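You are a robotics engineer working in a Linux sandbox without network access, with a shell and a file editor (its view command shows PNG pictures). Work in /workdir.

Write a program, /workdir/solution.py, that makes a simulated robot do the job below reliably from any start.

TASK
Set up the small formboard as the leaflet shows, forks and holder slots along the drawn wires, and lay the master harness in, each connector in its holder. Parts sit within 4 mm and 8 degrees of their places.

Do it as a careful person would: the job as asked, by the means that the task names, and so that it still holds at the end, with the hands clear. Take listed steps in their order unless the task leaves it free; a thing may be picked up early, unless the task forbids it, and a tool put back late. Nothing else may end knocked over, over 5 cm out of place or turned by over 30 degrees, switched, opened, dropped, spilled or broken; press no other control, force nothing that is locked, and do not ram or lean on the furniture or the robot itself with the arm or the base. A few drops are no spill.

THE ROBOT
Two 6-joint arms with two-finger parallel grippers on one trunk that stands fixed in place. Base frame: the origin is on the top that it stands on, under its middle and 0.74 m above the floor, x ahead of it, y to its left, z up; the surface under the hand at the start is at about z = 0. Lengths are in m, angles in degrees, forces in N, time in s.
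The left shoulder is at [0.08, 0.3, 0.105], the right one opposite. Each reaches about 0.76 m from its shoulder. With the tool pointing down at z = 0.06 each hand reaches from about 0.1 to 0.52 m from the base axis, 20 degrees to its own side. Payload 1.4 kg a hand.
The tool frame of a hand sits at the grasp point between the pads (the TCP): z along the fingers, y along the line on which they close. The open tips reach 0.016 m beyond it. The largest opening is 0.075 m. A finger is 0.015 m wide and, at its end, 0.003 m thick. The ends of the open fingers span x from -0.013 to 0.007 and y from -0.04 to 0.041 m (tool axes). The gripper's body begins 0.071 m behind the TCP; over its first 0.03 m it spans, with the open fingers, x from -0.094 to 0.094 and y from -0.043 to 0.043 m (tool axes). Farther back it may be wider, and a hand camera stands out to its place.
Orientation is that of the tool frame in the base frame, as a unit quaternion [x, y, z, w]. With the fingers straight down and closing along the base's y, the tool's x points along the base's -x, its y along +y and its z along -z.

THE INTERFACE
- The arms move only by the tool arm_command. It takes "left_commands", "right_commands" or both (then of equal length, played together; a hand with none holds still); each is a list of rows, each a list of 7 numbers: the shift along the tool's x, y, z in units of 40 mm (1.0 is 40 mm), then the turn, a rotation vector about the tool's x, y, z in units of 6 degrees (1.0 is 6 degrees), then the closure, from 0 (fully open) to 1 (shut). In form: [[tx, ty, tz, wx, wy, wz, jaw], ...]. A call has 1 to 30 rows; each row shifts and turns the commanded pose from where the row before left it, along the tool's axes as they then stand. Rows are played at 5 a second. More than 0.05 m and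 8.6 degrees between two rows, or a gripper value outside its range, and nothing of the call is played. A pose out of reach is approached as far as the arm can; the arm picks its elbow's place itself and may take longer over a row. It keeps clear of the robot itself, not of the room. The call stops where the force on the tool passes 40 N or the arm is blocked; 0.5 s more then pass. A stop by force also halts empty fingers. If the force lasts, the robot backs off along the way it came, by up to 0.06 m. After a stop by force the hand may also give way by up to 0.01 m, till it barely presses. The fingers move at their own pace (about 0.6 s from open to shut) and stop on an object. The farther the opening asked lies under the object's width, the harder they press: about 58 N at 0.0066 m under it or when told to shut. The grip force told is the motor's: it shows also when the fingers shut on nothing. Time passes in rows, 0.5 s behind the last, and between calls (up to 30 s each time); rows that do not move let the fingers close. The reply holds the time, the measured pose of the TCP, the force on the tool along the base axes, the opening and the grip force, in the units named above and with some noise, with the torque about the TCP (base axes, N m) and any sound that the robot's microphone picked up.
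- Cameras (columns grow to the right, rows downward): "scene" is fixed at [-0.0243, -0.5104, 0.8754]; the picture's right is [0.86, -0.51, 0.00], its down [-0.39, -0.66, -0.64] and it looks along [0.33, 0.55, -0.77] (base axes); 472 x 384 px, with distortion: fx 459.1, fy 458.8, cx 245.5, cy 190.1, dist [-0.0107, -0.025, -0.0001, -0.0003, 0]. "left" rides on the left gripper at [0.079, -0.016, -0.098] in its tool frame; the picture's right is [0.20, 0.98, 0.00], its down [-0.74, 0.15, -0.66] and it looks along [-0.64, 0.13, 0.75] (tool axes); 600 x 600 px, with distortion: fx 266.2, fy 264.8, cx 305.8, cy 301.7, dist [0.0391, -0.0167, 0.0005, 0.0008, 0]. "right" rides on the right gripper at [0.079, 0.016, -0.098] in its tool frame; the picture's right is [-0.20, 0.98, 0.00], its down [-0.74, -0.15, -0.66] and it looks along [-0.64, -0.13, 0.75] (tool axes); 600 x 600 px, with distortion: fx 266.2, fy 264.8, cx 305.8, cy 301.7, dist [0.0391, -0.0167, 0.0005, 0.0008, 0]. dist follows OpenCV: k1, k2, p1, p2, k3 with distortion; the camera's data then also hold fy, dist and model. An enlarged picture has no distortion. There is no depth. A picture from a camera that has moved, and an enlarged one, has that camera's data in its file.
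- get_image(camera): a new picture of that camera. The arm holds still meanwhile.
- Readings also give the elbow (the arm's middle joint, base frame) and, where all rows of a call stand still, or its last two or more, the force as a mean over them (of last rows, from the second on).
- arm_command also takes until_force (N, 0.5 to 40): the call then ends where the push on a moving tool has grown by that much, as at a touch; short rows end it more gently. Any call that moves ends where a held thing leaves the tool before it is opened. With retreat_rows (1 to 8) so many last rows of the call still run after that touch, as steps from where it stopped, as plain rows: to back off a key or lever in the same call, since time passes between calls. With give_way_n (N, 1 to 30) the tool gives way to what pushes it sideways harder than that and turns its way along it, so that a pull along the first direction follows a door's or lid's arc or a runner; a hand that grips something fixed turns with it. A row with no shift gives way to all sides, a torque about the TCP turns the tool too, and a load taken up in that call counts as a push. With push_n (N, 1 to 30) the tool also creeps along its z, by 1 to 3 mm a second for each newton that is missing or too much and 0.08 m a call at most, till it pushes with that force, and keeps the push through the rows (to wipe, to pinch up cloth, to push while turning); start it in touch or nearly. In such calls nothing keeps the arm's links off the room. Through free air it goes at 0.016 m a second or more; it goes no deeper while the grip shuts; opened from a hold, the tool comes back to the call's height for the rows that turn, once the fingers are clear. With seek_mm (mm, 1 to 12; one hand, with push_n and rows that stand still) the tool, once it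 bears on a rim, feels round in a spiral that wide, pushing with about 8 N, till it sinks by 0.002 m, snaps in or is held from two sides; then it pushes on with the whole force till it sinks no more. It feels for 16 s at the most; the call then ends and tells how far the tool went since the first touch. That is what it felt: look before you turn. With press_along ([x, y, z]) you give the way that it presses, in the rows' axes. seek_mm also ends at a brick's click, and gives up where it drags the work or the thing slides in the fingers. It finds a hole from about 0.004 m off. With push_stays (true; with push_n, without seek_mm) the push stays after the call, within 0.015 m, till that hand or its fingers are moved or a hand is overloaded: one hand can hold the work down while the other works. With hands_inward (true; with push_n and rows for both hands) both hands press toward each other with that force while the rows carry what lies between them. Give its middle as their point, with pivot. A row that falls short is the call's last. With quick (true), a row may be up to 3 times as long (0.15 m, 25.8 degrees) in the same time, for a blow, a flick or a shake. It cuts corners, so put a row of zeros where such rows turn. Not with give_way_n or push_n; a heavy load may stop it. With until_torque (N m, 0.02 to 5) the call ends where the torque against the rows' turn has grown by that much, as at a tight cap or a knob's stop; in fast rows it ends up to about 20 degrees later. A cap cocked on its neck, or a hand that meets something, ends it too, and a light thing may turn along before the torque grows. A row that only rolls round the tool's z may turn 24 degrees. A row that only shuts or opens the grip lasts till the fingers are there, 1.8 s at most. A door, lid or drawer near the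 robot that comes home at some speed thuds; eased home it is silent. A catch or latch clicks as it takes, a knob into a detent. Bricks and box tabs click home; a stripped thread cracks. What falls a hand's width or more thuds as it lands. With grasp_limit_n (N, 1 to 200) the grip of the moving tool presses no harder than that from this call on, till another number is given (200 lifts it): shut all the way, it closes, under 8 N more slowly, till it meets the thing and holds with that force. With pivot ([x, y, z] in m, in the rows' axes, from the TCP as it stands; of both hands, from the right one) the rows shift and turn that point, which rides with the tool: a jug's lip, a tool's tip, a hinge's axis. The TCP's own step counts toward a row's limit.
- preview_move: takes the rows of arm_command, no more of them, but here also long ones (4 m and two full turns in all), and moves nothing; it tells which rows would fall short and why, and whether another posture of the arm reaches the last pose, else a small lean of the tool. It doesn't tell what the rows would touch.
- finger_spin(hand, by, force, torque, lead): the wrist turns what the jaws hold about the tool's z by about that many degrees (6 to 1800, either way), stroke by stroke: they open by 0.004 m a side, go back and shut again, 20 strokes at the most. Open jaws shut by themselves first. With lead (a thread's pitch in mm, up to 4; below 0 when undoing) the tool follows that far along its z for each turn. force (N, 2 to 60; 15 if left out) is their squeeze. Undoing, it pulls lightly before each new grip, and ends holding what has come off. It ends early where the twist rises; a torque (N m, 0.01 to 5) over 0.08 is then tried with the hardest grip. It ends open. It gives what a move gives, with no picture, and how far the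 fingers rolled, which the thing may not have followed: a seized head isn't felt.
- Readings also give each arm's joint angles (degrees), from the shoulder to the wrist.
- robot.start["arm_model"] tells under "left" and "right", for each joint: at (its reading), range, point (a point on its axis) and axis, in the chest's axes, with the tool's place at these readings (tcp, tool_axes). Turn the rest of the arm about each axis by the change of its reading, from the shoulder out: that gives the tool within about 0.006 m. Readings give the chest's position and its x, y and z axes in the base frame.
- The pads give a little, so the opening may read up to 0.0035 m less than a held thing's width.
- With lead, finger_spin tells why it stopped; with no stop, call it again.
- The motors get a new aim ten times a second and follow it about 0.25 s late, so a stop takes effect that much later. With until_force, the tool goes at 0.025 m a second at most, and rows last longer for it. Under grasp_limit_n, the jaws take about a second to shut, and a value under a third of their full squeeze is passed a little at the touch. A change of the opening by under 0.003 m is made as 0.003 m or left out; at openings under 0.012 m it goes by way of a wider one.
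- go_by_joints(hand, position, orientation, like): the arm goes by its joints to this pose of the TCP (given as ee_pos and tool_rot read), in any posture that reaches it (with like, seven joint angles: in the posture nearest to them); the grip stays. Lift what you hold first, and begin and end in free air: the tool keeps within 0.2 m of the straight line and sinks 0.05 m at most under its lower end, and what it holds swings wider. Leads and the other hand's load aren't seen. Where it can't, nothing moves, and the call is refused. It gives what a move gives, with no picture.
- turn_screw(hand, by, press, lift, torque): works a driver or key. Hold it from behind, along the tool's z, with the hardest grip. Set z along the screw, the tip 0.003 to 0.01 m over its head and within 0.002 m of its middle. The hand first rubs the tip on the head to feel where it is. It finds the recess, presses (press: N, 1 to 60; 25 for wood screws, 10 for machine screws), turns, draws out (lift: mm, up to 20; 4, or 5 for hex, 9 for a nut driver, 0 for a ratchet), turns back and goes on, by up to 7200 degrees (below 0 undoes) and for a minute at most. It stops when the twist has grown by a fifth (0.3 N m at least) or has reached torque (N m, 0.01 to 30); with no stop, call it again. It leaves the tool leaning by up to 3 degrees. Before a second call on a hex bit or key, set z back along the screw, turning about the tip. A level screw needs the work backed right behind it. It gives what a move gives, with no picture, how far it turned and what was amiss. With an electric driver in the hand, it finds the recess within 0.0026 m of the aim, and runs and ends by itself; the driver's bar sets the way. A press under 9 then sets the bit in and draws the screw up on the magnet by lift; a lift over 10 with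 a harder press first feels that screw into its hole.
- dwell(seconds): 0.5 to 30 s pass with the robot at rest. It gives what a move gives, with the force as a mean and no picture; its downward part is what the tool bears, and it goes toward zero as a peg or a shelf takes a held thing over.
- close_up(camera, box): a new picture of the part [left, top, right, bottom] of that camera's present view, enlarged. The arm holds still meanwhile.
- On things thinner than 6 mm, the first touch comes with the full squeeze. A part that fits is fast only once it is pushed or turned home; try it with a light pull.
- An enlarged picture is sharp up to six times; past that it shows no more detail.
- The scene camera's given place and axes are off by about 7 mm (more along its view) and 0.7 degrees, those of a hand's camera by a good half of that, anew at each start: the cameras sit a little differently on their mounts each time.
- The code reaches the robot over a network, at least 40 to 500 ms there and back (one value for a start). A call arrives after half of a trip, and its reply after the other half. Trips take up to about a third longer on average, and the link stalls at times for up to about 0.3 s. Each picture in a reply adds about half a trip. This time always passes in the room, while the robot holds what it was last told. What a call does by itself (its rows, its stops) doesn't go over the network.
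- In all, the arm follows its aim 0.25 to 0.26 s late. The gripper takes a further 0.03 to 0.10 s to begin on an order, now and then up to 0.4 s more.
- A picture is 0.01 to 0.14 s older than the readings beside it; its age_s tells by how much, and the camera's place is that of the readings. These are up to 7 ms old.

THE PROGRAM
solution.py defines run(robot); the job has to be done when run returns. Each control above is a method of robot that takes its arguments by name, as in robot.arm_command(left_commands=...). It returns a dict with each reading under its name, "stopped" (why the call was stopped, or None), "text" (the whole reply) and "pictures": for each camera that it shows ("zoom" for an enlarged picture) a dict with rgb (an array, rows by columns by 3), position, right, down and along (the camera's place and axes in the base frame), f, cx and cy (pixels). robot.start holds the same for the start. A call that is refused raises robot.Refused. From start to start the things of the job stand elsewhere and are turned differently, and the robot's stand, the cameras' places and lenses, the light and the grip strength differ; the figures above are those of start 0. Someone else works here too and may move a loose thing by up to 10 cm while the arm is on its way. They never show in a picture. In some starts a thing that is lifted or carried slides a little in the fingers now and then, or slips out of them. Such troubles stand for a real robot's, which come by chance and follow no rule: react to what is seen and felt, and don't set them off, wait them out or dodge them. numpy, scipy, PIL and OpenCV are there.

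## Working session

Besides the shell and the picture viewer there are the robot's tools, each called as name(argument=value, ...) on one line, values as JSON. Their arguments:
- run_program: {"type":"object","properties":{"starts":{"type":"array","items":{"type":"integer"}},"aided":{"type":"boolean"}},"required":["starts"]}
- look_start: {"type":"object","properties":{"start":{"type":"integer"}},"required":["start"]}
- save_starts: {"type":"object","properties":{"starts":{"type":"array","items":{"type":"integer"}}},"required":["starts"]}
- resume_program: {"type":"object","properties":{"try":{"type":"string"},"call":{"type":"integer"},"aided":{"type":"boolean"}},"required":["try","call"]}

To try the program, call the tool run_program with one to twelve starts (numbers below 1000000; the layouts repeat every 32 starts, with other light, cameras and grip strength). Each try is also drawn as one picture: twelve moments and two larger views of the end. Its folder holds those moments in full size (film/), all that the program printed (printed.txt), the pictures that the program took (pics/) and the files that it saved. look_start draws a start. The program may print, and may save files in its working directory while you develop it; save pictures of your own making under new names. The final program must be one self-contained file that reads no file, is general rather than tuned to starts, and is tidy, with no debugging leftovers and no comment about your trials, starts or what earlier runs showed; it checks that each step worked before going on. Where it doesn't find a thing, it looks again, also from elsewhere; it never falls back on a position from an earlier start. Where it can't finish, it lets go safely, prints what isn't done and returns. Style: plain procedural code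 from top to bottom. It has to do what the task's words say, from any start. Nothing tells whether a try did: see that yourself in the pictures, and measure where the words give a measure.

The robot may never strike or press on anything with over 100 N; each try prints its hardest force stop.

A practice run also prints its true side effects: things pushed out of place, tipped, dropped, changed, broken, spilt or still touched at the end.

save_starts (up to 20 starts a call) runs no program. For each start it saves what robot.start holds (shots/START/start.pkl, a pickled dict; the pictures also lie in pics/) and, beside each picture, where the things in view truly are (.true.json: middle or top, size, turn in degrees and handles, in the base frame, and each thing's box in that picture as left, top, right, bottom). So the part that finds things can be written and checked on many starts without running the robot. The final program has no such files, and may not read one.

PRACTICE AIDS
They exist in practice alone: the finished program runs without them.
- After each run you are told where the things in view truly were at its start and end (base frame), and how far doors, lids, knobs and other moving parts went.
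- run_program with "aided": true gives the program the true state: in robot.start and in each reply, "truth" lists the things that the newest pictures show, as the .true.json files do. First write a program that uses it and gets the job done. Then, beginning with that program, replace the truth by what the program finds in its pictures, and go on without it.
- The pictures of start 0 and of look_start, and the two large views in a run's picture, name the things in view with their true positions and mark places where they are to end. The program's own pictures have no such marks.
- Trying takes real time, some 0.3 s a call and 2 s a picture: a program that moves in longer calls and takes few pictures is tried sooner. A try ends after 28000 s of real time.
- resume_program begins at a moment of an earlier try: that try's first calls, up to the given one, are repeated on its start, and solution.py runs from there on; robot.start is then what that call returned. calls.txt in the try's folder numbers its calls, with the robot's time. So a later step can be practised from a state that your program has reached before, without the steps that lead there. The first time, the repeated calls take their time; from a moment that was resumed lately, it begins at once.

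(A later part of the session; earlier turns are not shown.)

```bash
cd /workdir/dev; cat src/09_survey.py src/10_inspect.py
```

```text
# ---------------------------------------------------------------- surveying the table

TABLE_X, TABLE_Y = (-0.04, 0.70), (-0.56, 0.82)
MAP_STEP = 4 * MM
MAP_X, MAP_Y = np.arange(*TABLE_X, MAP_STEP), np.arange(*TABLE_Y, MAP_STEP)


def map_points(height):
    return np.dstack(np.broadcast_arrays(MAP_X[:, None], MAP_Y, height))


def screens(job, picture):
    """The boxes that hide the table in a picture: the robot as it stood, and the leaflet once found."""
    boxes = ROBOT_BOXES + ([] if job.leaflet is None else leaflet_boxes(job))
    for side, arm in job.arms.items():
        boxes = boxes + base_boxes(arm) + arm_boxes(arm, picture.postures[side])[:3 if arm is picture.arm else 5]
    return boxes


def seen_pixels(job, picture, points, obstacles=()):
    """The pixels of points, and which of them the picture shows from near enough and steeply enough."""
    camera = camera_of(picture)
    local = carry(inverse(camera), points)
    pixels = project(picture, local)
    depth = depth_map(picture, screens(job, picture) + list(obstacles)) * ~gripper_mask(picture, 4 * MM)
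    shown = (0.02 < local[..., 2]) & (local[..., 2] < sample(depth, pixels))
    return pixels, shown & (length(local) < 0.55) & (camera[2, 3] - points[..., 2] > 0.45 * length(local))


def survey(job, arm, around=None):
    """Take pictures till the arm's half of the table, or its part around a point, has been seen from three sides."""
    def worth(ways):
        """How much a look along these ways adds to what has been seen of each spot."""
        news = np.min([np.ones(ways.shape[:-1])] + [np.where(shown, length(unit(ways) - way) / 0.35, 1)
                                                    for way, shown in looks], 0)
        return news * ramp(length(ways), 0.47, -0.16) * ramp(unit(ways)[..., 2], 0.55, 0.2)

    def count_in(picture):
        ways, shown = camera_of(picture)[:3, 3] - spots, seen_pixels(job, picture, spots, plate_boxes(job))[1]
        need[:] = np.maximum(need - shown * worth(ways), 0)
        looks.append((unit(ways), shown))

    spots = map_points(0.027)[4::8, 4::8].reshape(-1, 3)
    if around is None:
        spots = spots[(spots[:, 1] > 0) == (arm.side == "left")]
    else:
        spots = spots[length((spots - around)[:, :2]) < 0.17]
    need, looks = np.where((spots[:, 1] > 0.33) & (around is None), 1.5, 3.0), []
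    for picture in job.pictures:
        count_in(picture)
    use_arm(job, arm)
    aims = spots[job.random.permutation(len(spots))[:60]]
    postures = np.vstack([arm.joints] + [viewpoints(job, arm, aim, (0.22, 0.36), 150)[0] for aim in aims])
    postures = postures[job.random.permutation(len(postures))[:500]]
    cameras = tool_of(arm, postures) @ mount_of(arm)
    local, eyes = carry(inverse(cameras), spots), cameras[:, None, :3, 3]
    in_view = (np.abs(local[..., 0]) < local[..., 2]) & (np.abs(local[..., 1] / local[..., 2] + 0.6) < 0.45)
    in_view &= ~sight_blocked(eyes, spots, ROBOT_BOXES + base_boxes(arm) + leaflet_boxes(job) * (job.leaflet is not None))
    for _ in range(14):
        gains = (in_view * np.minimum(worth(eyes - spots), need)).sum(1)
        if gains.max() < 12:
            break
        index = go_to_best(job, arm, postures, -gains / (3 + joint_travel(arm, postures)))
        if index is not None:
            job.pictures.append(take_picture(job, arm))
            count_in(job.pictures[-1])
            need[in_view[index] & ~looks[-1][1]] /= 2


def table_map(job, height):
    """Seen from above: 1 where the pictures show bare table, -1 where they show white or grey."""
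    total, count = 0, 0.5
    for picture in job.pictures:
        pixels, shown = seen_pixels(job, picture, map_points(height))
        signal = colour_signal(picture, "table") - colour_signal(picture, "pale")
        total, count = total + shown * sample(signal, pixels), count + shown
    return (total / count).astype(np.float32)


def map_values(chart, poses, points):
    spots = (carry(poses, np.array(points) * MM)[..., :2] - [MAP_X[0], MAP_Y[0]]) / MAP_STEP
    return np.concatenate([sample(chart, part[..., ::-1]) for part in np.array_split(spots, len(spots) // 20000 + 1)])


def best_pictures(job, shape, pose):
    """The wide pictures that show most of a shape."""
    points = carry(pose, shape.points[::len(shape.points) // 100 + 1])[None]
    return sorted(job.pictures, key=lambda picture: -seen_pixels(job, picture, points)[1].sum())[:14]


def fit_outline(job, shape, pose, freedom, inside):
    """Refine a pose on the wide pictures; None unless they show the shape."""
    views = [edge_view(picture, colour_signal(picture, inside), gripper_mask(picture, 3 * MM),
                       screens(job, picture) + plate_boxes(job)) for picture in best_pictures(job, shape, pose)]
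    fit = fit_shape(views, shape, pose, freedom, (8, 5, 3, 2), noise=spread(MM, 0.1 * DEG))
    return fit.pose if fit.match > 0.35 and fit.count > 200 else None


def find_block(job):
    """Look for the grey fixture block; the job can be done without it, if less easily."""
    chart = table_map(job, BLOCK_TOP * MM)
    on_board = np.abs(carry(inverse(job.board), map_points(0.0))[..., :2]) < np.multiply(BOARD_HALF, MM) + 0.005
    chart[on_board.all(-1)] = 1
    x, y, angle = grid(np.arange(0.15, 0.56, 0.006), np.arange(-0.5, 0.6, 0.006), np.arange(-90, 90, 5) * DEG)
    poses = shift(x, y, BLOCK_TOP * MM) @ turn(Z, angle)
    poses = poses[map_values(chart, poses, [(u, v, 0) for u in (-110, 110) for v in (-60, 60)]).max(1) < 0]
    if len(poses) == 0:
        return
    rim = np.array([(u, v, 0) for u in np.linspace(-1, 1, 9) for v in np.linspace(-1, 1, 9) if max(abs(u), abs(v)) == 1])
    inside, outside = (map_values(chart, poses, rim * (np.add((*BLOCK_HALF, 0), gap))).mean(1) for gap in (-6, 9))
    freedom = spread([6 * MM, 6 * MM, 1e-5], [1e-5, 1e-5, 2 * DEG])
    job.block = fit_outline(job, BLOCK, poses[np.argmax(outside - inside)], freedom, "pale")


def calibrate_on_block(job):
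    """Widen the calibration by what the pictures show of the block."""
    for picture in job.pictures if job.block is not None else []:
        fit = fit_shape([plate_view(picture, screens(job, picture))], BLOCK, job.block, spread(3 * MM, DEG), (4, 3, 2))
        if fit.match > 0.75 and fit.count > 150:
            add_sighting(job, picture, "block", fit)
    calibrate(job)


def find_leaflet(job):
    """Find the foot of the leaflet, which stands behind the board."""
    chart = table_map(job, 0.003)
    x, y, angle = grid(np.arange(0.15, 0.3, 0.004), np.arange(-0.2, 0.2, 0.005), np.arange(-16, 17, 2) * DEG)
    poses = laid_flat(job.board, 0.0) @ shift(y, x) @ turn(Z, angle)
    half = LEAFLET_WIDTH / 2
    along = np.linspace(8 - half, half - 8, 16)
    inside = map_values(chart, poses, [(u, 8, 0) for u in along]).mean(1)
    outside = map_values(chart, poses, [(u, -6, 0) for u in along]).mean(1)
    beside = map_values(chart, poses, [(u, 8, 0) for u in (-half - 12, half + 12)]).mean(1)
    lean = turn(X, LEAFLET_SLOPE)
    freedom = twist_map(inverse(lean)) @ spread([8 * MM, 6 * MM, 1e-5], [1e-5, 1e-5, 2 * DEG]) @ twist_map(inverse(lean)).T
    face = fit_outline(job, LEAFLET, poses[np.argmax(outside + beside / 3 - inside)] @ lean, freedom, "table")
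    job.leaflet = None if face is None else laid_flat(face, 0.0)


def on_plate(points, pose, half, margin=0.0):
    if pose is None:
        return np.zeros(np.shape(points)[:-1], bool)
    return np.all(np.abs(carry(inverse(pose), points)[..., :2]) < np.multiply(half, MM) + margin, -1)


def find_table(job):
    """Mark on the map how far the table reaches."""
    bare = cv2.morphologyEx((table_map(job, 0.0) > 0.5).astype(np.uint8), cv2.MORPH_OPEN, np.ones((5, 5), np.uint8))
    job.table = np.zeros(bare.shape, np.uint8)
    if bare.any():
        cv2.fillConvexPoly(job.table, cv2.convexHull(cv2.findNonZero(bare)), 1)


def colour_votes(job, kinds, heights):
    """For each kind, height and spot of the map: the share of the pictures that show its colour there."""
    points = np.array([map_points(height) for height in heights], np.float32)
    hits, counts = np.zeros((2, len(kinds)) + points.shape[:-1], np.float32)
    for picture in job.pictures:
        pixels, shown = seen_pixels(job, picture, points, plate_boxes(job))
        to_camera = inverse(camera_of(picture))
        for index, kind in enumerate(kinds):
            known = outline(picture, to_camera @ job.board, mark_pieces(kind), 2)
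            if kind in ("white", "harness"):
                known |= grown(depth_map(picture, screens(job, picture)) < 9, 3)
            for thing in job.things:
                if thing.kind in (kind, "harness") or (thing.kind, kind) == ("yellow", "post"):
                    known |= outline(picture, to_camera @ thing.pose, KINDS[thing.kind].shape.pieces, 3)
            counted = shown * sample(np.float32(~known), pixels)
            hits[index] += counted * sample(colour_signal(picture, kind), pixels)
            counts[index] += counted
    return points, hits / (counts + 0.8) * job.table


def colour_spots(job, kinds):
    """For each kind, the points at which the pictures agree on its colour, the surest first."""
    points, votes = colour_votes(job, kinds, np.array([7, 20, 31, 42, 56]) * MM)
    spots = {}
    for kind, layers in zip(kinds, votes):
        blur = 1.6 if kind in HOLDERS else 0.7
        layers, spots[kind] = np.array([cv2.GaussianBlur(layer, (0, 0), blur) for layer in layers]), []
        while layers.max() > 0.25 and len(spots[kind]) < 14:
            near = length(points - points[np.unravel_index(layers.argmax(), layers.shape)]) < 0.027
            weights = np.maximum(layers[near] - 0.6 * layers.max(), 0)
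            spots[kind].append(Record(point=weights @ points[near] / weights.sum(), votes=layers.max()))
            layers[length((points - spots[kind][-1].point)[..., :2]) < 0.025] = 0
            layers[near] = 0
    return spots


def harness_guess(job):
    """The pose of the harness that best covers the black in the pictures, however it may be tilted."""
    heights, points = np.arange(9, 82, 6) * MM, KINDS["harness"].balls[:, :3]
    layers = np.array([cv2.GaussianBlur(layer, (0, 0), 0.8) - cv2.GaussianBlur(layer, (0, 0), 5)
                       for layer in colour_votes(job, ["harness"], heights)[1][0]])
    chart, rated = layers.max(0), []
    for turned in turn(Z, np.arange(0, 360, 2) * DEG):
        stencil = np.zeros((101, 101), np.float32)
        np.add.at(stencil, tuple(np.round(carry(turned, points)[:, :2].T / MAP_STEP).astype(int) + 50), 1)
        _, score, _, (column, row) = cv2.minMaxLoc(cv2.filter2D(chart, -1, stencil, borderType=cv2.BORDER_CONSTANT))
        rated.append((score, shift(MAP_X[row], MAP_Y[column]) @ turned))
    z, roll, pitch = grid(np.arange(9, 76, 3) * MM, np.arange(-24, 25, 4) * DEG, np.arange(-14, 15, 2) * DEG)
    poses = np.concatenate([flat @ shift(z=z) @ turn(X, roll) @ turn(Y, pitch)
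                            for _, flat in sorted(rated, key=lambda pair: -pair[0])[:6]])
    cells = (carry(poses, points) - [MAP_X[0], MAP_Y[0], heights[0]]) / [MAP_STEP, MAP_STEP, heights[1] - heights[0]]
    return poses[map_coordinates(layers, np.moveaxis(cells[..., [2, 0, 1]] + [0.01, 0, 0], -1, 0), order=1).sum(1).argmax()]


# ---------------------------------------------------------------- looking at a part

SEATED, HARNESS_SEATED = 3.5 * MM, 6 * MM


def look_closely(job, arm, point, earlier, obstacles, size=0.09):
    """An enlarged picture of a point from a clear line of sight that differs from the earlier ones."""
    postures, ways = viewpoints(job, arm, point, (0.14, 0.36))
    ring = point + 0.012 * np.array([(1, 0, 0), (-1, 0, 0), (0, 1, 0), (0, -1, 0), (0, 0, 0.5)])
    hidden = sight_blocked((point + ways)[:, None], ring, obstacles).mean(1)
    costs = 6 * hidden + 8 * length(ways) + 3 * np.abs(unit(ways)[:, 2] - 0.85) + 0.35 * joint_travel(arm, postures)
    for picture in earlier:
        costs += 5 * np.maximum(0.8 - length(unit(ways) - unit(camera_of(picture)[:3, 3] - point)), 0)
    return None if go_to_best(job, arm, postures, costs) is None else take_picture(job, arm, point, size)


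def part_view(job, picture, kind, point, others=()):
    """A picture made ready for fitting a part near a point, with a coarse chart of where its colour is."""
    signal, to_camera = colour_signal(picture, kind), inverse(camera_of(picture))
    alike = outline(picture, to_camera @ job.board, mark_pieces(kind), 2)
    for thing in others:
        if thing.kind == kind:
            alike |= outline(picture, to_camera @ thing.pose, KINDS[kind].shape.body, 2)
    if kind == "white":
        alike |= depth_map(picture, leaflet_boxes(job)) < 9
    obstacles = screens(job, picture) + plate_boxes(job) + thing_boxes(others)
    fingers = finger_boxes(tool_of(picture.arm, picture.joints), picture.opening)
    view = edge_view(picture, signal, False, obstacles + fingers, alike, 0.02 if kind == "white" else 0.07)
    depth, dark = carry_point(to_camera, point)[2], (balanced(picture).max(2) < 40) & (signal < 0.5)
    hidden = alike | dark | gripper_mask(picture, 2 * MM, False) | (depth_map(picture, obstacles) < depth - 0.012)
    view.shrink = depth / picture.f / (1.2 * MM)
    view.chart = cv2.resize(np.where(hidden, 0, 2 * signal - 1).astype(np.float32), None,
                            fx=view.shrink, fy=view.shrink, interpolation=cv2.INTER_AREA)
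    return view


def mark_pieces(kind):
    """The marks on the board that could be taken for a part of this kind."""
    if kind == "harness":
        return [tube_piece(*tube) * [1, 1, 0] for tube in TUBES]
    alike = ("post", "yellow") if kind in ("post", "yellow") else (kind,)
    halves = {"fork": (9, 14), "post": (11, 11)}
    return [carry(shift(x * MM, y * MM) @ turn(Z, angle * DEG), loft((0, -u, u, -v, v)))
            for name, x, y, angle in PLACES if name in alike for u, v in [halves.get(name, (22, 20))]]


def chart_overlap(view, kind, poses, slack):
    """For each pose, the most colour that its silhouette covers when slid a little, and the pixel of its middle."""
    to_camera = inverse(view.camera) @ poses
    middles = project(view, carry_point(to_camera, KINDS[kind].middle))
    anchor = np.round((middles[0] + 0.5) * view.shrink - 0.5)
    pieces = [((project(view, carry(to_camera, piece)) + 0.5) * view.shrink - 0.5 - anchor + 32) * 8
              for piece in KINDS[kind].blob]
    patch = cv2.warpAffine(view.chart, np.column_stack([np.eye(2), 32 + slack - anchor]), (65 + 2 * slack,) * 2)
    scores, slides = [], []
    for index in range(len(poses)):
        mask = np.zeros((65, 65), np.float32)
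        for piece in pieces:
            cv2.fillConvexPoly(mask, cv2.convexHull(piece[index].round().astype(np.int32)), 1, shift=3)
        _, score, _, slide = cv2.minMaxLoc(cv2.matchTemplate(patch, mask, cv2.TM_CCORR))
        scores.append(score)
        slides.append(slide)
    return np.array(scores), middles + (np.array(slides) - slack) / view.shrink


def part_guesses(views, kind, point, count):
    """Poses of a part near a point whose silhouettes best cover its colour in all views."""
    turns, middle = KINDS[kind].turns, KINDS[kind].middle
    poses = shift(*point) @ turns @ shift(*-middle)
    normal, pull, scores, lines = np.tile(0.02 * np.eye(3), (len(poses), 1, 1)), 0.02 * point, 0, []
    for view in views:
        score, pixels = chart_overlap(view, kind, poses, 14)
        ways = unit(pixel_rays(view, pixels) @ view.camera[:3, :3].T)
        across = np.eye(3) - ways[:, :, None] * ways[:, None]
        normal, pull, scores = normal + across, pull + across @ view.camera[:3, 3], scores + score
        lines.append((across, view.camera[:3, 3]))
    middles = np.linalg.solve(normal, pull[..., None])[..., 0]
    for across, eye in lines:
        scores = scores - 12 * length(np.einsum("nij,nj->ni", across, middles - eye)) / MM
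    poses = shift(*middles.T) @ turns @ shift(*-middle)
    upright = turns[:, 2, 2] > 0.99
    chosen = []
    for index in np.argsort(-scores - 0.06 * upright * scores.max()):
        if len(chosen) < count and all(pose_gap(poses[index], poses[other])[1] > 24 * DEG for other in chosen):
            chosen.append(index)
    spins = {1: (0, 180), 2: (0,), 4: (0, 30, 60)}[KINDS[kind].symmetry]
    return [poses[index] @ turn(Z, spin * DEG) for index in chosen for spin in spins]


def fit_part(views, kind, guess, covariance, reaches):
    """Fit a part and rate the fit: by the edges that it explains and by the colour that it covers."""
    fit = fit_shape(views, KINDS[kind].shape, guess, covariance, reaches, noise=spread(0.7 * MM, 0.15 * DEG))
    fit.cover = sum(chart_overlap(sight.view, kind, sight.pose[None], 1)[0][0] for sight in fit.sights)
    fit.score = fit.cover + 2 * fit.count * fit.match
    return fit


def find_part(views, kind, point):
    """The best fit of a part near a point, however it may stand or lie."""
    guesses = part_guesses(views, kind, point, 3 if kind == "post" else 10)
    fits = [fit_part(views, kind, guess, spread(4 * MM, 15 * DEG), (20, 14, 9, 6)) for guess in guesses]
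    fits = sorted(fits, key=lambda fit: -fit.score)[:4]
    guesses = [fit.pose for fit in fits] + [fits[0].pose @ turn(Z, spin * DEG) for spin in (90, 180, 270) if kind in HOLDERS]
    fits = [fit_part(views, kind, guess, spread(4 * MM, 15 * DEG), (14, 9, 6, 4, 3, 2)) for guess in guesses]
    return max(fits, key=lambda fit: fit.score)


def middle_of(thing):
    return carry_point(thing.pose, KINDS[thing.kind].middle)


def holes(job):
    """The holes in which a part may wait: each as its plate and its pose on that plate."""
    return ([("block", shift(x * MM, y * MM)) for x, y in BLOCK_HOLES if job.block is not None]
            + [("board", shift(x * MM, y * MM)) for x, y in SPARE_HOLES])


def at_rest(job, kind, pose):
    """A measured pose, set right by what is known of resting: upright in a hole, or touching the table."""
    tilt = np.arccos(np.clip(pose[2, 2], -1, 1))
    for plate, hole in holes(job) + [("board", shift(x * MM, y * MM)) for _, x, y, _ in PLACES]:
        seat = getattr(job, plate) @ hole
        if tilt < 5 * DEG and length(seat[:3, 3] - pose[:3, 3]) < 4 * MM:
            return seat @ turn(Z, np.round(heading(inverse(seat) @ pose) / (90 * DEG)) * 90 * DEG)
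    if tilt < 4 * DEG and pose[2, 3] < (PEG_LENGTH + 6) * MM:
        return laid_flat(pose, PEG_LENGTH * MM)
    lowest = carry(pose, np.vstack(KINDS[kind].shape.pieces))[:, 2].min()
    return shift(z=-lowest) @ pose if lowest < 3 * MM else pose


def is_convincing(fit, kind):
    return fit.match > 0.5 and fit.cover > len(fit.sights) * {"fork": 170, "post": 110}.get(kind, 300)


def nearest_arms(job, point):
    return sorted(job.arms.values(), key=lambda arm: length(point - ARM_BASE[arm.side][:3, 3]))


def inspect(job, kind, point, arms=None):
    """Look at a point from several sides; return the part of this kind that is there, or None."""
    pictures, fit = [], None
    for arm in arms or nearest_arms(job, point):
        use_arm(job, arm)
        for _ in range(3):
            picture = look_closely(job, arm, point, pictures, plate_boxes(job) + thing_boxes(job.things))
            if picture is None:
                break
            pictures.append(picture)
            views = [part_view(job, picture, kind, point, job.things) for picture in pictures]
            if all((view.chart > 0).sum() < 40 for view in views):
                return None
            if len(views) > 1:
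                fit = find_part(views, kind, point)
                if is_convincing(fit, kind) and fit.match > 0.6:
                    break
        if fit is not None:
            break
    if fit is None or not is_convincing(fit, kind):
        return None
    thing = Record(kind=kind, pose=at_rest(job, kind, fit.pose), moves=0)
    if all(length(middle_of(thing) - middle_of(other)) > 0.011 for other in job.things if other.kind != "harness"):
        job.things.append(thing)
        return thing
    return None


def harness_view(job, picture, others):
    """A picture made ready for fitting the harness: its tubes are black, and its connectors have edges."""
    drawn = outline(picture, inverse(camera_of(picture)) @ job.board, mark_pieces("harness"), 1)
    obstacles = screens(job, picture) + plate_boxes(job) + thing_boxes(others)
    return edge_view(picture, colour_signal(picture, "harness"), gripper_mask(picture, 2 * MM, False), obstacles, drawn)


def farthest_off(kind, pose, seat):
    """How far any bit of a thing at this pose is from where it would be in its seat."""
    balls = KINDS[kind].balls[:, :3]
    return length(carry(pose, balls) - carry(seat, balls)).max()


def fit_harness(job, guess):
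    shape = KINDS["harness"].shape
    views = [harness_view(job, picture, job.things) for picture in best_pictures(job, shape, guess)]
    fit = fit_shape(views, shape, guess, spread(4 * MM, 2 * DEG), (8, 6, 4, 3, 2), noise=spread(MM, 0.1 * DEG))
    return Record(pose=fit.pose, match=fit.match if fit.count > 150 else 0.0)


def find_harness(job):
    """Find the harness in the wide pictures: on the table, in its place, or lying across something."""
    seat = job.board @ shift(z=HARNESS_ON_BOARD)
    fits = [fit_harness(job, guess) for guess in [harness_guess(job)] + [seat] * (not empty_places(job, PLACES))]
    fit = max(fits, key=lambda fit: fit.match)
    note(job, "harness", [round(float(f.match), 2) for f in fits], mmdeg(fit.pose), round(farthest_off("harness", fit.pose, seat) / MM, 1))  # DEV
    if fit.match > 0.3:
        rests = [(seat, HARNESS_SEATED), (laid_flat(fit.pose, HARNESS_ON_TABLE), SEATED)]
        pose = next((rest for rest, slack in rests if farthest_off("harness", fit.pose, rest) < slack), fit.pose)
        job.things.append(Record(kind="harness", pose=pose, moves=0))


def missing_kinds(job):
    """The kinds of all things that haven't been found, once for each."""
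    missing = [place[0] for place in PLACES] + ["harness"]
    for thing in job.things + [arm.load for arm in job.arms.values() if arm.load is not None]:
        missing.remove(thing.kind)
    return missing


def find_missing(job):
    """Inspect the spots at which the wide pictures show the colour of something that is missing."""
    if "harness" in missing_kinds(job):
        find_harness(job)
    for group in (HOLDERS + ["fork"], ["post"]):
        kinds = [kind for kind in group if kind in missing_kinds(job)]
        spots = colour_spots(job, kinds) if kinds else {}
        for _ in range(4):
            missing = missing_kinds(job)
            batch = [(kind, spots[kind].pop(0).point) for kind in kinds for _ in range(missing.count(kind)) if spots[kind]]
            for kind, point in sorted(batch, key=lambda spot: np.arctan2(spot[1][1], spot[1][0] + 0.2)):
                if all(length(point - middle_of(thing)) > 0.015 for thing in job.things):
                    inspect(job, kind, point)
```

```bash
cd /workdir/dev; cat src/06_clear.py src/07_move.py
```

```text
# ---------------------------------------------------------------- keeping clear

ROBOT_BOXES = [box(np.eye(4), (-50, -50, 0), (50, 50, 42)), box(np.eye(4), (-36, -36, 0), (36, 36, 90)),
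               box(shift(z=0.07) @ turn(Y, -20 * DEG), (-26, -26, 0), (26, 26, 700))]
GUARDED = [box(base, (-x, -y, -150), (x, y, top - 105))
           for base in ARM_BASE.values() for x, y, top in ((28, 104, 41), (22, 40, 143))]
TABLE = box(np.eye(4), (-2000, -2000, -100), (2000, 2000, 0))
ROOM = [box(np.eye(4), (745, -2000, 0), (900, 2000, 900)), box(np.eye(4), (-900, -900, 0), (900, -720, 900))]
PALM_BALLS = np.array([ball for y in (-34, -11, 11, 34) for ball in ball_row((-86, y, -77), (-2, y, -77), 15, 17)]
                      + ball_row((-44, 0, -105), (-44, 0, -175), 35, 20) + [(-84, 0, -100, 24)]
                      + ball_row((-10, 0, -122), (65, 0, -117), 14, 12)) * MM
LINK_BALLS = [np.array(rows) * MM for rows in (
    ball_row((0, 0, 110), (0, 0, 264), 48, 40),
    ball_row((-30, 0, 50), (0, 0, 252), 46, 40),
    ball_row((0, 0, 0), (0, 0, 74), 42, 40) + ball_row((-30, 0, 35), (-70, 0, 72), 46, 30))]
OWN_BOXES = [[box(np.eye(4), (-34, -40, -33), (34, 40, 90)), box(np.eye(4), (-42, -42, 90), (42, 42, 264))],
             [box(np.eye(4), (-55, -36, 0), (30, 36, 215))]]


def hand_balls(arm, tools, opening, load=None):
    """The balls of a hand and its load at each pose of the tool: their centres, their radii and which are fingers."""
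    cube = np.array(list(itertools.product((-6, 6), (-6, 6), (-20, -7)))) * MM
    camera = np.column_stack([carry(arm.mount, cube), np.full(8, 6.5 * MM)])
    balls = np.vstack([FINGER_BALLS, FINGER_BALLS * [1, -1, 1, 1], PALM_BALLS, camera] + ([] if load is None else [load]))
    spreading = np.pad(np.repeat([0.5, -0.5], len(FINGER_BALLS)), (0, len(balls) - 2 * len(FINGER_BALLS)))
    apart = tools[:, :3, 1] * np.reshape(opening, (-1, 1))
    return carry(tools, balls[:, :3]) + spreading[:, None] * apart[:, None], balls[:, 3], spreading != 0


def guard_clearance(arm, joints, opening):
    """For each posture, how far the hand stays outside the zone that the robot itself keeps it out of."""
    centres, radii, is_finger = hand_balls(arm, tool_pose(arm.side, joints, NO_ERRORS), opening)
    return box_clearance(centres, radii + np.where(is_finger, 19, 13) * MM, GUARDED)


def arm_clearance(arm, joints, obstacles, opening, load=None):
    """For each posture, how far the arm and what it carries (balls) stay from the boxes and from itself."""
    links = link_poses(arm.side, joints, arm.errors)
    centres, radii, is_finger = hand_balls(arm, links[3], opening, load)
    clearance = box_clearance(centres, radii, obstacles)
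    limbs = np.concatenate([carry(link, balls[:, :3]) for link, balls in zip(links, LINK_BALLS)], -2)
    others = [obstacle for obstacle in obstacles if getattr(obstacle, "side", None) != arm.side]
    clearance = np.minimum(clearance, box_clearance(limbs, np.vstack(LINK_BALLS)[:, 3], others))
    outer = ~is_finger | (np.arange(len(radii)) % 8 == 0)
    for link, boxes in zip(links, OWN_BOXES):
        clearance = np.minimum(clearance, box_clearance(carry(inverse(link), centres[:, outer]), radii[outer], boxes))
    return clearance


def base_boxes(arm):
    """An arm's foot plate, its column, and the room in which its shoulder turns."""
    base = ARM_BASE[arm.side] @ shift(*arm.errors[BASE_TWIST][:2], -0.105)
    boxes = [box(base, (-39, -103, 0), (39, 103, 6)), box(base, (-36, -36, 0), (36, 36, 72)),
             box(base, (-46, -50, 72), (56, 50, 145))]
    for obstacle in boxes:
        obstacle.side = arm.side
    return boxes


def arm_boxes(arm, joints):
    upper, fore, wrist, tool = link_poses(arm.side, joints, arm.errors)
    return [box(upper, (-55, -55, 0), (55, 55, 315)), box(fore, (-85, -50, -40), (50, 50, 300)),
            box(wrist, (-115, -50, -40), (50, 50, 120)), box(tool, (-105, -75, -170), (15, 75, 25)),
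            box(tool, (0, -40, -140), (110, 40, -85))]


def plate_boxes(job):
    return [box(pose, (-half[0], -half[1], -top), (*half, 0))
            for pose, half, top in ((job.board, BOARD_HALF, BOARD_TOP), (job.block, BLOCK_HALF, BLOCK_TOP))
            if pose is not None]


def leaflet_boxes(job):
    """The leaflet and its stand; as long as it isn't found, all the room where it may be."""
    if job.leaflet is None:
        return [box(shift(0.48) @ turn(Y, 90 * DEG - LEAFLET_SLOPE), (0, -300, 0), (200, 600, 310))]
    half = LEAFLET_WIDTH / 2 + 3
    return [box(job.leaflet @ turn(X, LEAFLET_SLOPE), (-half, 0, -25), (half, LEAFLET_HEIGHT + 8, 3)),
            box(job.leaflet, (-half, 0, 0), (half, LEAFLET_DEPTH + 3, 7)),
            box(job.leaflet, (-half + 20, 120, 0), (half - 20, LEAFLET_DEPTH + 3, 220))]


def standing_boxes(job, arm, once_parked=False):
    """What stands tall around an arm: the leaflet and the rest of the robot."""
    other = job.arms["left" if arm.side == "right" else "right"]
    return (ROBOT_BOXES + base_boxes(arm)[:2] + base_boxes(other) + leaflet_boxes(job)
            + arm_boxes(other, PARKED[other.side] if once_parked else other.joints))


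def thing_boxes(things):
    return [box(thing.pose, low, high) for thing in things for low, high in KINDS[thing.kind].boxes]


def others_than(job, thing):
    return [other for other in job.things if other is not thing]


def obstacles_for(job, arm, thing=None):
    """All that an arm has to keep clear of while it handles a thing, with the other arm parked."""
    return [TABLE] + ROOM + standing_boxes(job, arm, True) + plate_boxes(job) + thing_boxes(others_than(job, thing))


def airspace_for(job, arm):
    """Obstacles for travel: the hand also keeps above anything that could stand on the table."""
    ceiling = 64 if arm.calibrated else 82
    tall = [thing for thing in job.things if thing.pose[2, 3] > 0.018]
    return [box(np.eye(4), (-2000, -2000, -100), (2000, 2000, ceiling))] + ROOM + standing_boxes(job, arm) + thing_boxes(tall)


# ---------------------------------------------------------------- moving

TRAVEL_MARGIN = 5 * MM


def play(job, arm, rows, **options):
    """Play rows (twists of the tool) with the arm's present opening; return why it stopped, if it did."""
    closure = float(np.clip(1 - arm.opening / FULL_OPENING, 0, 1)) if arm.load is None else 1.0
    rows = [[*(row[:3] / 0.04).tolist(), *(row[3:] / (6 * DEG)).tolist(), closure] for row in np.array(rows)]
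    for first in range(0, len(rows), 30):
        job.reply = job.robot.arm_command(**{arm.side + "_commands": rows[first:first + 30]}, **options)
        arm.joints = solve_joints(arm.side, read_tool(job.reply, arm.side), NO_ERRORS)
        if job.reply["stopped"]:
            return job.reply["stopped"]
    return None


def rows_through(arm, postures, speed):
    """Rows that lead along a dense list of postures, at a share of the top speed and with soft ends.

    A nearly stretched arm starts to swing when it is hurried, so it goes slowly.
    """
    poses = tool_pose(arm.side, postures, NO_ERRORS)
    distance, angle = pose_gap(poses[:-1], poses[1:])
    effort = np.max([distance / 0.04, angle / (7 * DEG), np.abs(np.diff(postures, axis=0)).max(1) / (10 * DEG)], 0)
    speeds = np.minimum(speed, np.interp(postures[1:, 2], [28 * DEG, 50 * DEG], [0.22, 1.0]))
    progress = np.concatenate([[0], np.cumsum(effort / speeds + 1e-9)])
    count = int(np.ceil(progress[-1] + 1.0))
    pace = np.cumsum(np.minimum(1, np.minimum(np.arange(count) + 1, count - np.arange(count)) / 2))
    stops = np.concatenate([[0], pace / pace[-1] * progress[-1]])
    joints = np.column_stack([np.interp(stops, progress, column) for column in postures.T])
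    poses = tool_pose(arm.side, joints, NO_ERRORS)
    return list(to_twist(inverse(poses[:-1]) @ poses[1:]))


def joint_line(*postures):
    legs = [np.linspace(a, b, int(np.abs(b - a).max() / (2 * DEG)) + 2)[1:] for a, b in zip(postures, postures[1:])]
    return np.vstack([postures[0]] + legs)


def straight_line(arm, goal, start=None):
    """The postures that take the tool straight to a pose."""
    start = tool_of(arm) if start is None else start
    twist = to_twist(inverse(start) @ goal)
    count = int(max(length(twist[:3]) / (4 * MM), length(twist[3:]) / (2 * DEG))) + 2
    return joints_for(arm, start @ from_twist(np.outer(np.linspace(0, 1, count), twist)))


def follow(job, arm, poses, speed=0.35, **options):
    """Take the tool along straight lines through poses; return why it stopped, if it did."""
    path = np.vstack([arm.joints] + [straight_line(arm, goal, start)[1:] for start, goal in zip([None, *poses], poses)])
    if joint_room(path).min() < -3 * DEG:
        return "out of reach"
    return play(job, arm, rows_through(arm, path, speed) + [np.zeros(6)], **options)


def settle(job, arm, goal, tolerance=0.7 * MM):
    """Make up for what the soft joints have left between the tool and its goal; return what is left."""
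    for _ in range(3):
        distance, angle = pose_gap(tool_of(arm), goal)
        is_bearing = job.reply[arm.side + "_force"][2] > 7 and tool_of(arm)[2, 3] > goal[2, 3]
        if distance + 0.04 * angle < tolerance + 0.3 * MM or is_bearing or follow(job, arm, [goal]):
            break
    return pose_gap(tool_of(arm), goal)[0]


def load_balls(arm):
    if arm.load is None:
        return None
    balls = KINDS[arm.load.kind].balls
    return np.column_stack([carry(arm.load.in_hand, balls[:, :3]), balls[:, 3]])


def find_path(job, arm, goal, obstacles):
    """Postures from the present one to the goal that keep clear, or come no nearer than the ends are."""
    def clearance(postures):
        return arm_clearance(arm, postures, obstacles, max(arm.opening, job.reply[arm.side + "_width"]), load_balls(arm))

    def is_free(*corners):
        path = joint_line(*corners)
        from_start, from_goal = np.abs(path - arm.joints).max(1), np.abs(path - goal).max(1)
        needed = np.minimum(TRAVEL_MARGIN, np.minimum(ends[0] + 0.03 * from_start, ends[1] + 0.03 * from_goal) - MM)
        return all(np.all(clearance(path[part]) >= needed[part]) for part in (np.s_[2::4], np.s_[:]))

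    def raised(joints):
        return [np.clip(joints + np.array([0, -lift, -lift * fold, lift * (1 + fold) / 2, 0, 0]) * DEG,
                        JOINTS_LOW, JOINTS_HIGH) for lift, fold in ((8, 0), (10, 1), (22, 0), (8, 3), (40, -0.4))]

    ends = clearance(np.array([arm.joints, goal]))
    if is_free(arm.joints, goal):
        return joint_line(arm.joints, goal)
    starts = [joints for joints in raised(arm.joints) if is_free(arm.joints, joints)] + [arm.joints]
    goals = [joints for joints in raised(goal) if is_free(joints, goal)] + [goal]
    for first, last in itertools.product(starts, goals):
        if is_free(first, last):
            return joint_line(arm.joints, first, last, goal)
    for attempt in range(300):
        first, last = starts[job.random.integers(len(starts))], goals[job.random.integers(len(goals))]
        between = (first + last) / 2 + job.random.normal(0, (15 + attempt / 6) * DEG, 6)
        between = np.clip(between, JOINTS_LOW, JOINTS_HIGH)
        if 95 * DEG < between[1:4].sum() < 235 * DEG and is_free(first, between, last):
            return joint_line(arm.joints, first, between, last, goal)
    return None


def travel(job, arm, goal):
    """Go to a posture through free air; return whether the arm got there."""
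    path = find_path(job, arm, goal, airspace_for(job, arm)) if joint_room(goal) > -3 * DEG else None
    if path is None:
        return False
    stopped = play(job, arm, rows_through(arm, path, 1.0 if arm.load is None else 0.7) + [np.zeros(6)] * 2)
    return not stopped and pose_gap(tool_of(arm), tool_of(arm, goal))[0] < 0.015


def set_opening(job, arm, opening, **options):
    arm.opening = opening
    play(job, arm, [np.zeros(6)] * 3, **options)
    return job.reply[arm.side + "_width"]


def park(job, arm):
    return np.abs(arm.joints - PARKED[arm.side]).max() < 5 * DEG or travel(job, arm, PARKED[arm.side])


def use_arm(job, arm):
    """Make room for an arm by parking the other one; return whether that worked."""
    return all(park(job, other) for other in job.arms.values() if other is not arm)


# ---------------------------------------------------------------- choosing viewpoints

def viewpoints(job, arm, point, distances=(0.16, 0.3), count=1500):
    """Free postures from which the camera sees a point clear of the fingers, with the ways to the camera."""
    draw = job.random.uniform
    rays = unit(np.column_stack([draw(-0.45, 0.45, count), draw(-0.85, -0.3, count), np.ones(count)]))
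    bearing = np.arctan2(*(point - ARM_BASE[arm.side][:3, 3])[1::-1])
    tools = (turn(Z, bearing + draw(-115, 115, count) * DEG) @ turn(Y, draw(120, 205, count) * DEG)
             @ turn(X, draw(-35, 35, count) * DEG))
    aims = carry(mount_of(arm), rays * draw(*distances, count)[:, None])
    tools[:, :3, 3] = point - np.einsum("nij,nj->ni", tools[:, :3, :3], aims)
    joints = joints_for(arm, tools)
    eyes = (tools @ mount_of(arm))[:, :3, 3]
    keep = (joint_room(joints) > 2 * DEG) & (unit(eyes - point)[:, 2] > 0.5)
    keep &= ~sight_blocked(eyes, point + 0.01 * UP, standing_boxes(job, arm))
    joints, eyes = joints[keep], eyes[keep]
    keep = arm_clearance(arm, joints, airspace_for(job, arm), arm.opening, load_balls(arm)) > TRAVEL_MARGIN + 3 * MM
    return joints[keep], eyes[keep] - point


def joint_travel(arm, joints):
    return np.abs((joints - arm.joints) * [2, 2, 2, 1, 1, 1]).max(-1)


def go_to_best(job, arm, postures, costs):
    """Travel to the cheapest posture that can be reached; return its index, or None."""
    for index in np.argsort(costs)[:4]:
        if travel(job, arm, postures[index]):
            return index
    return None
```

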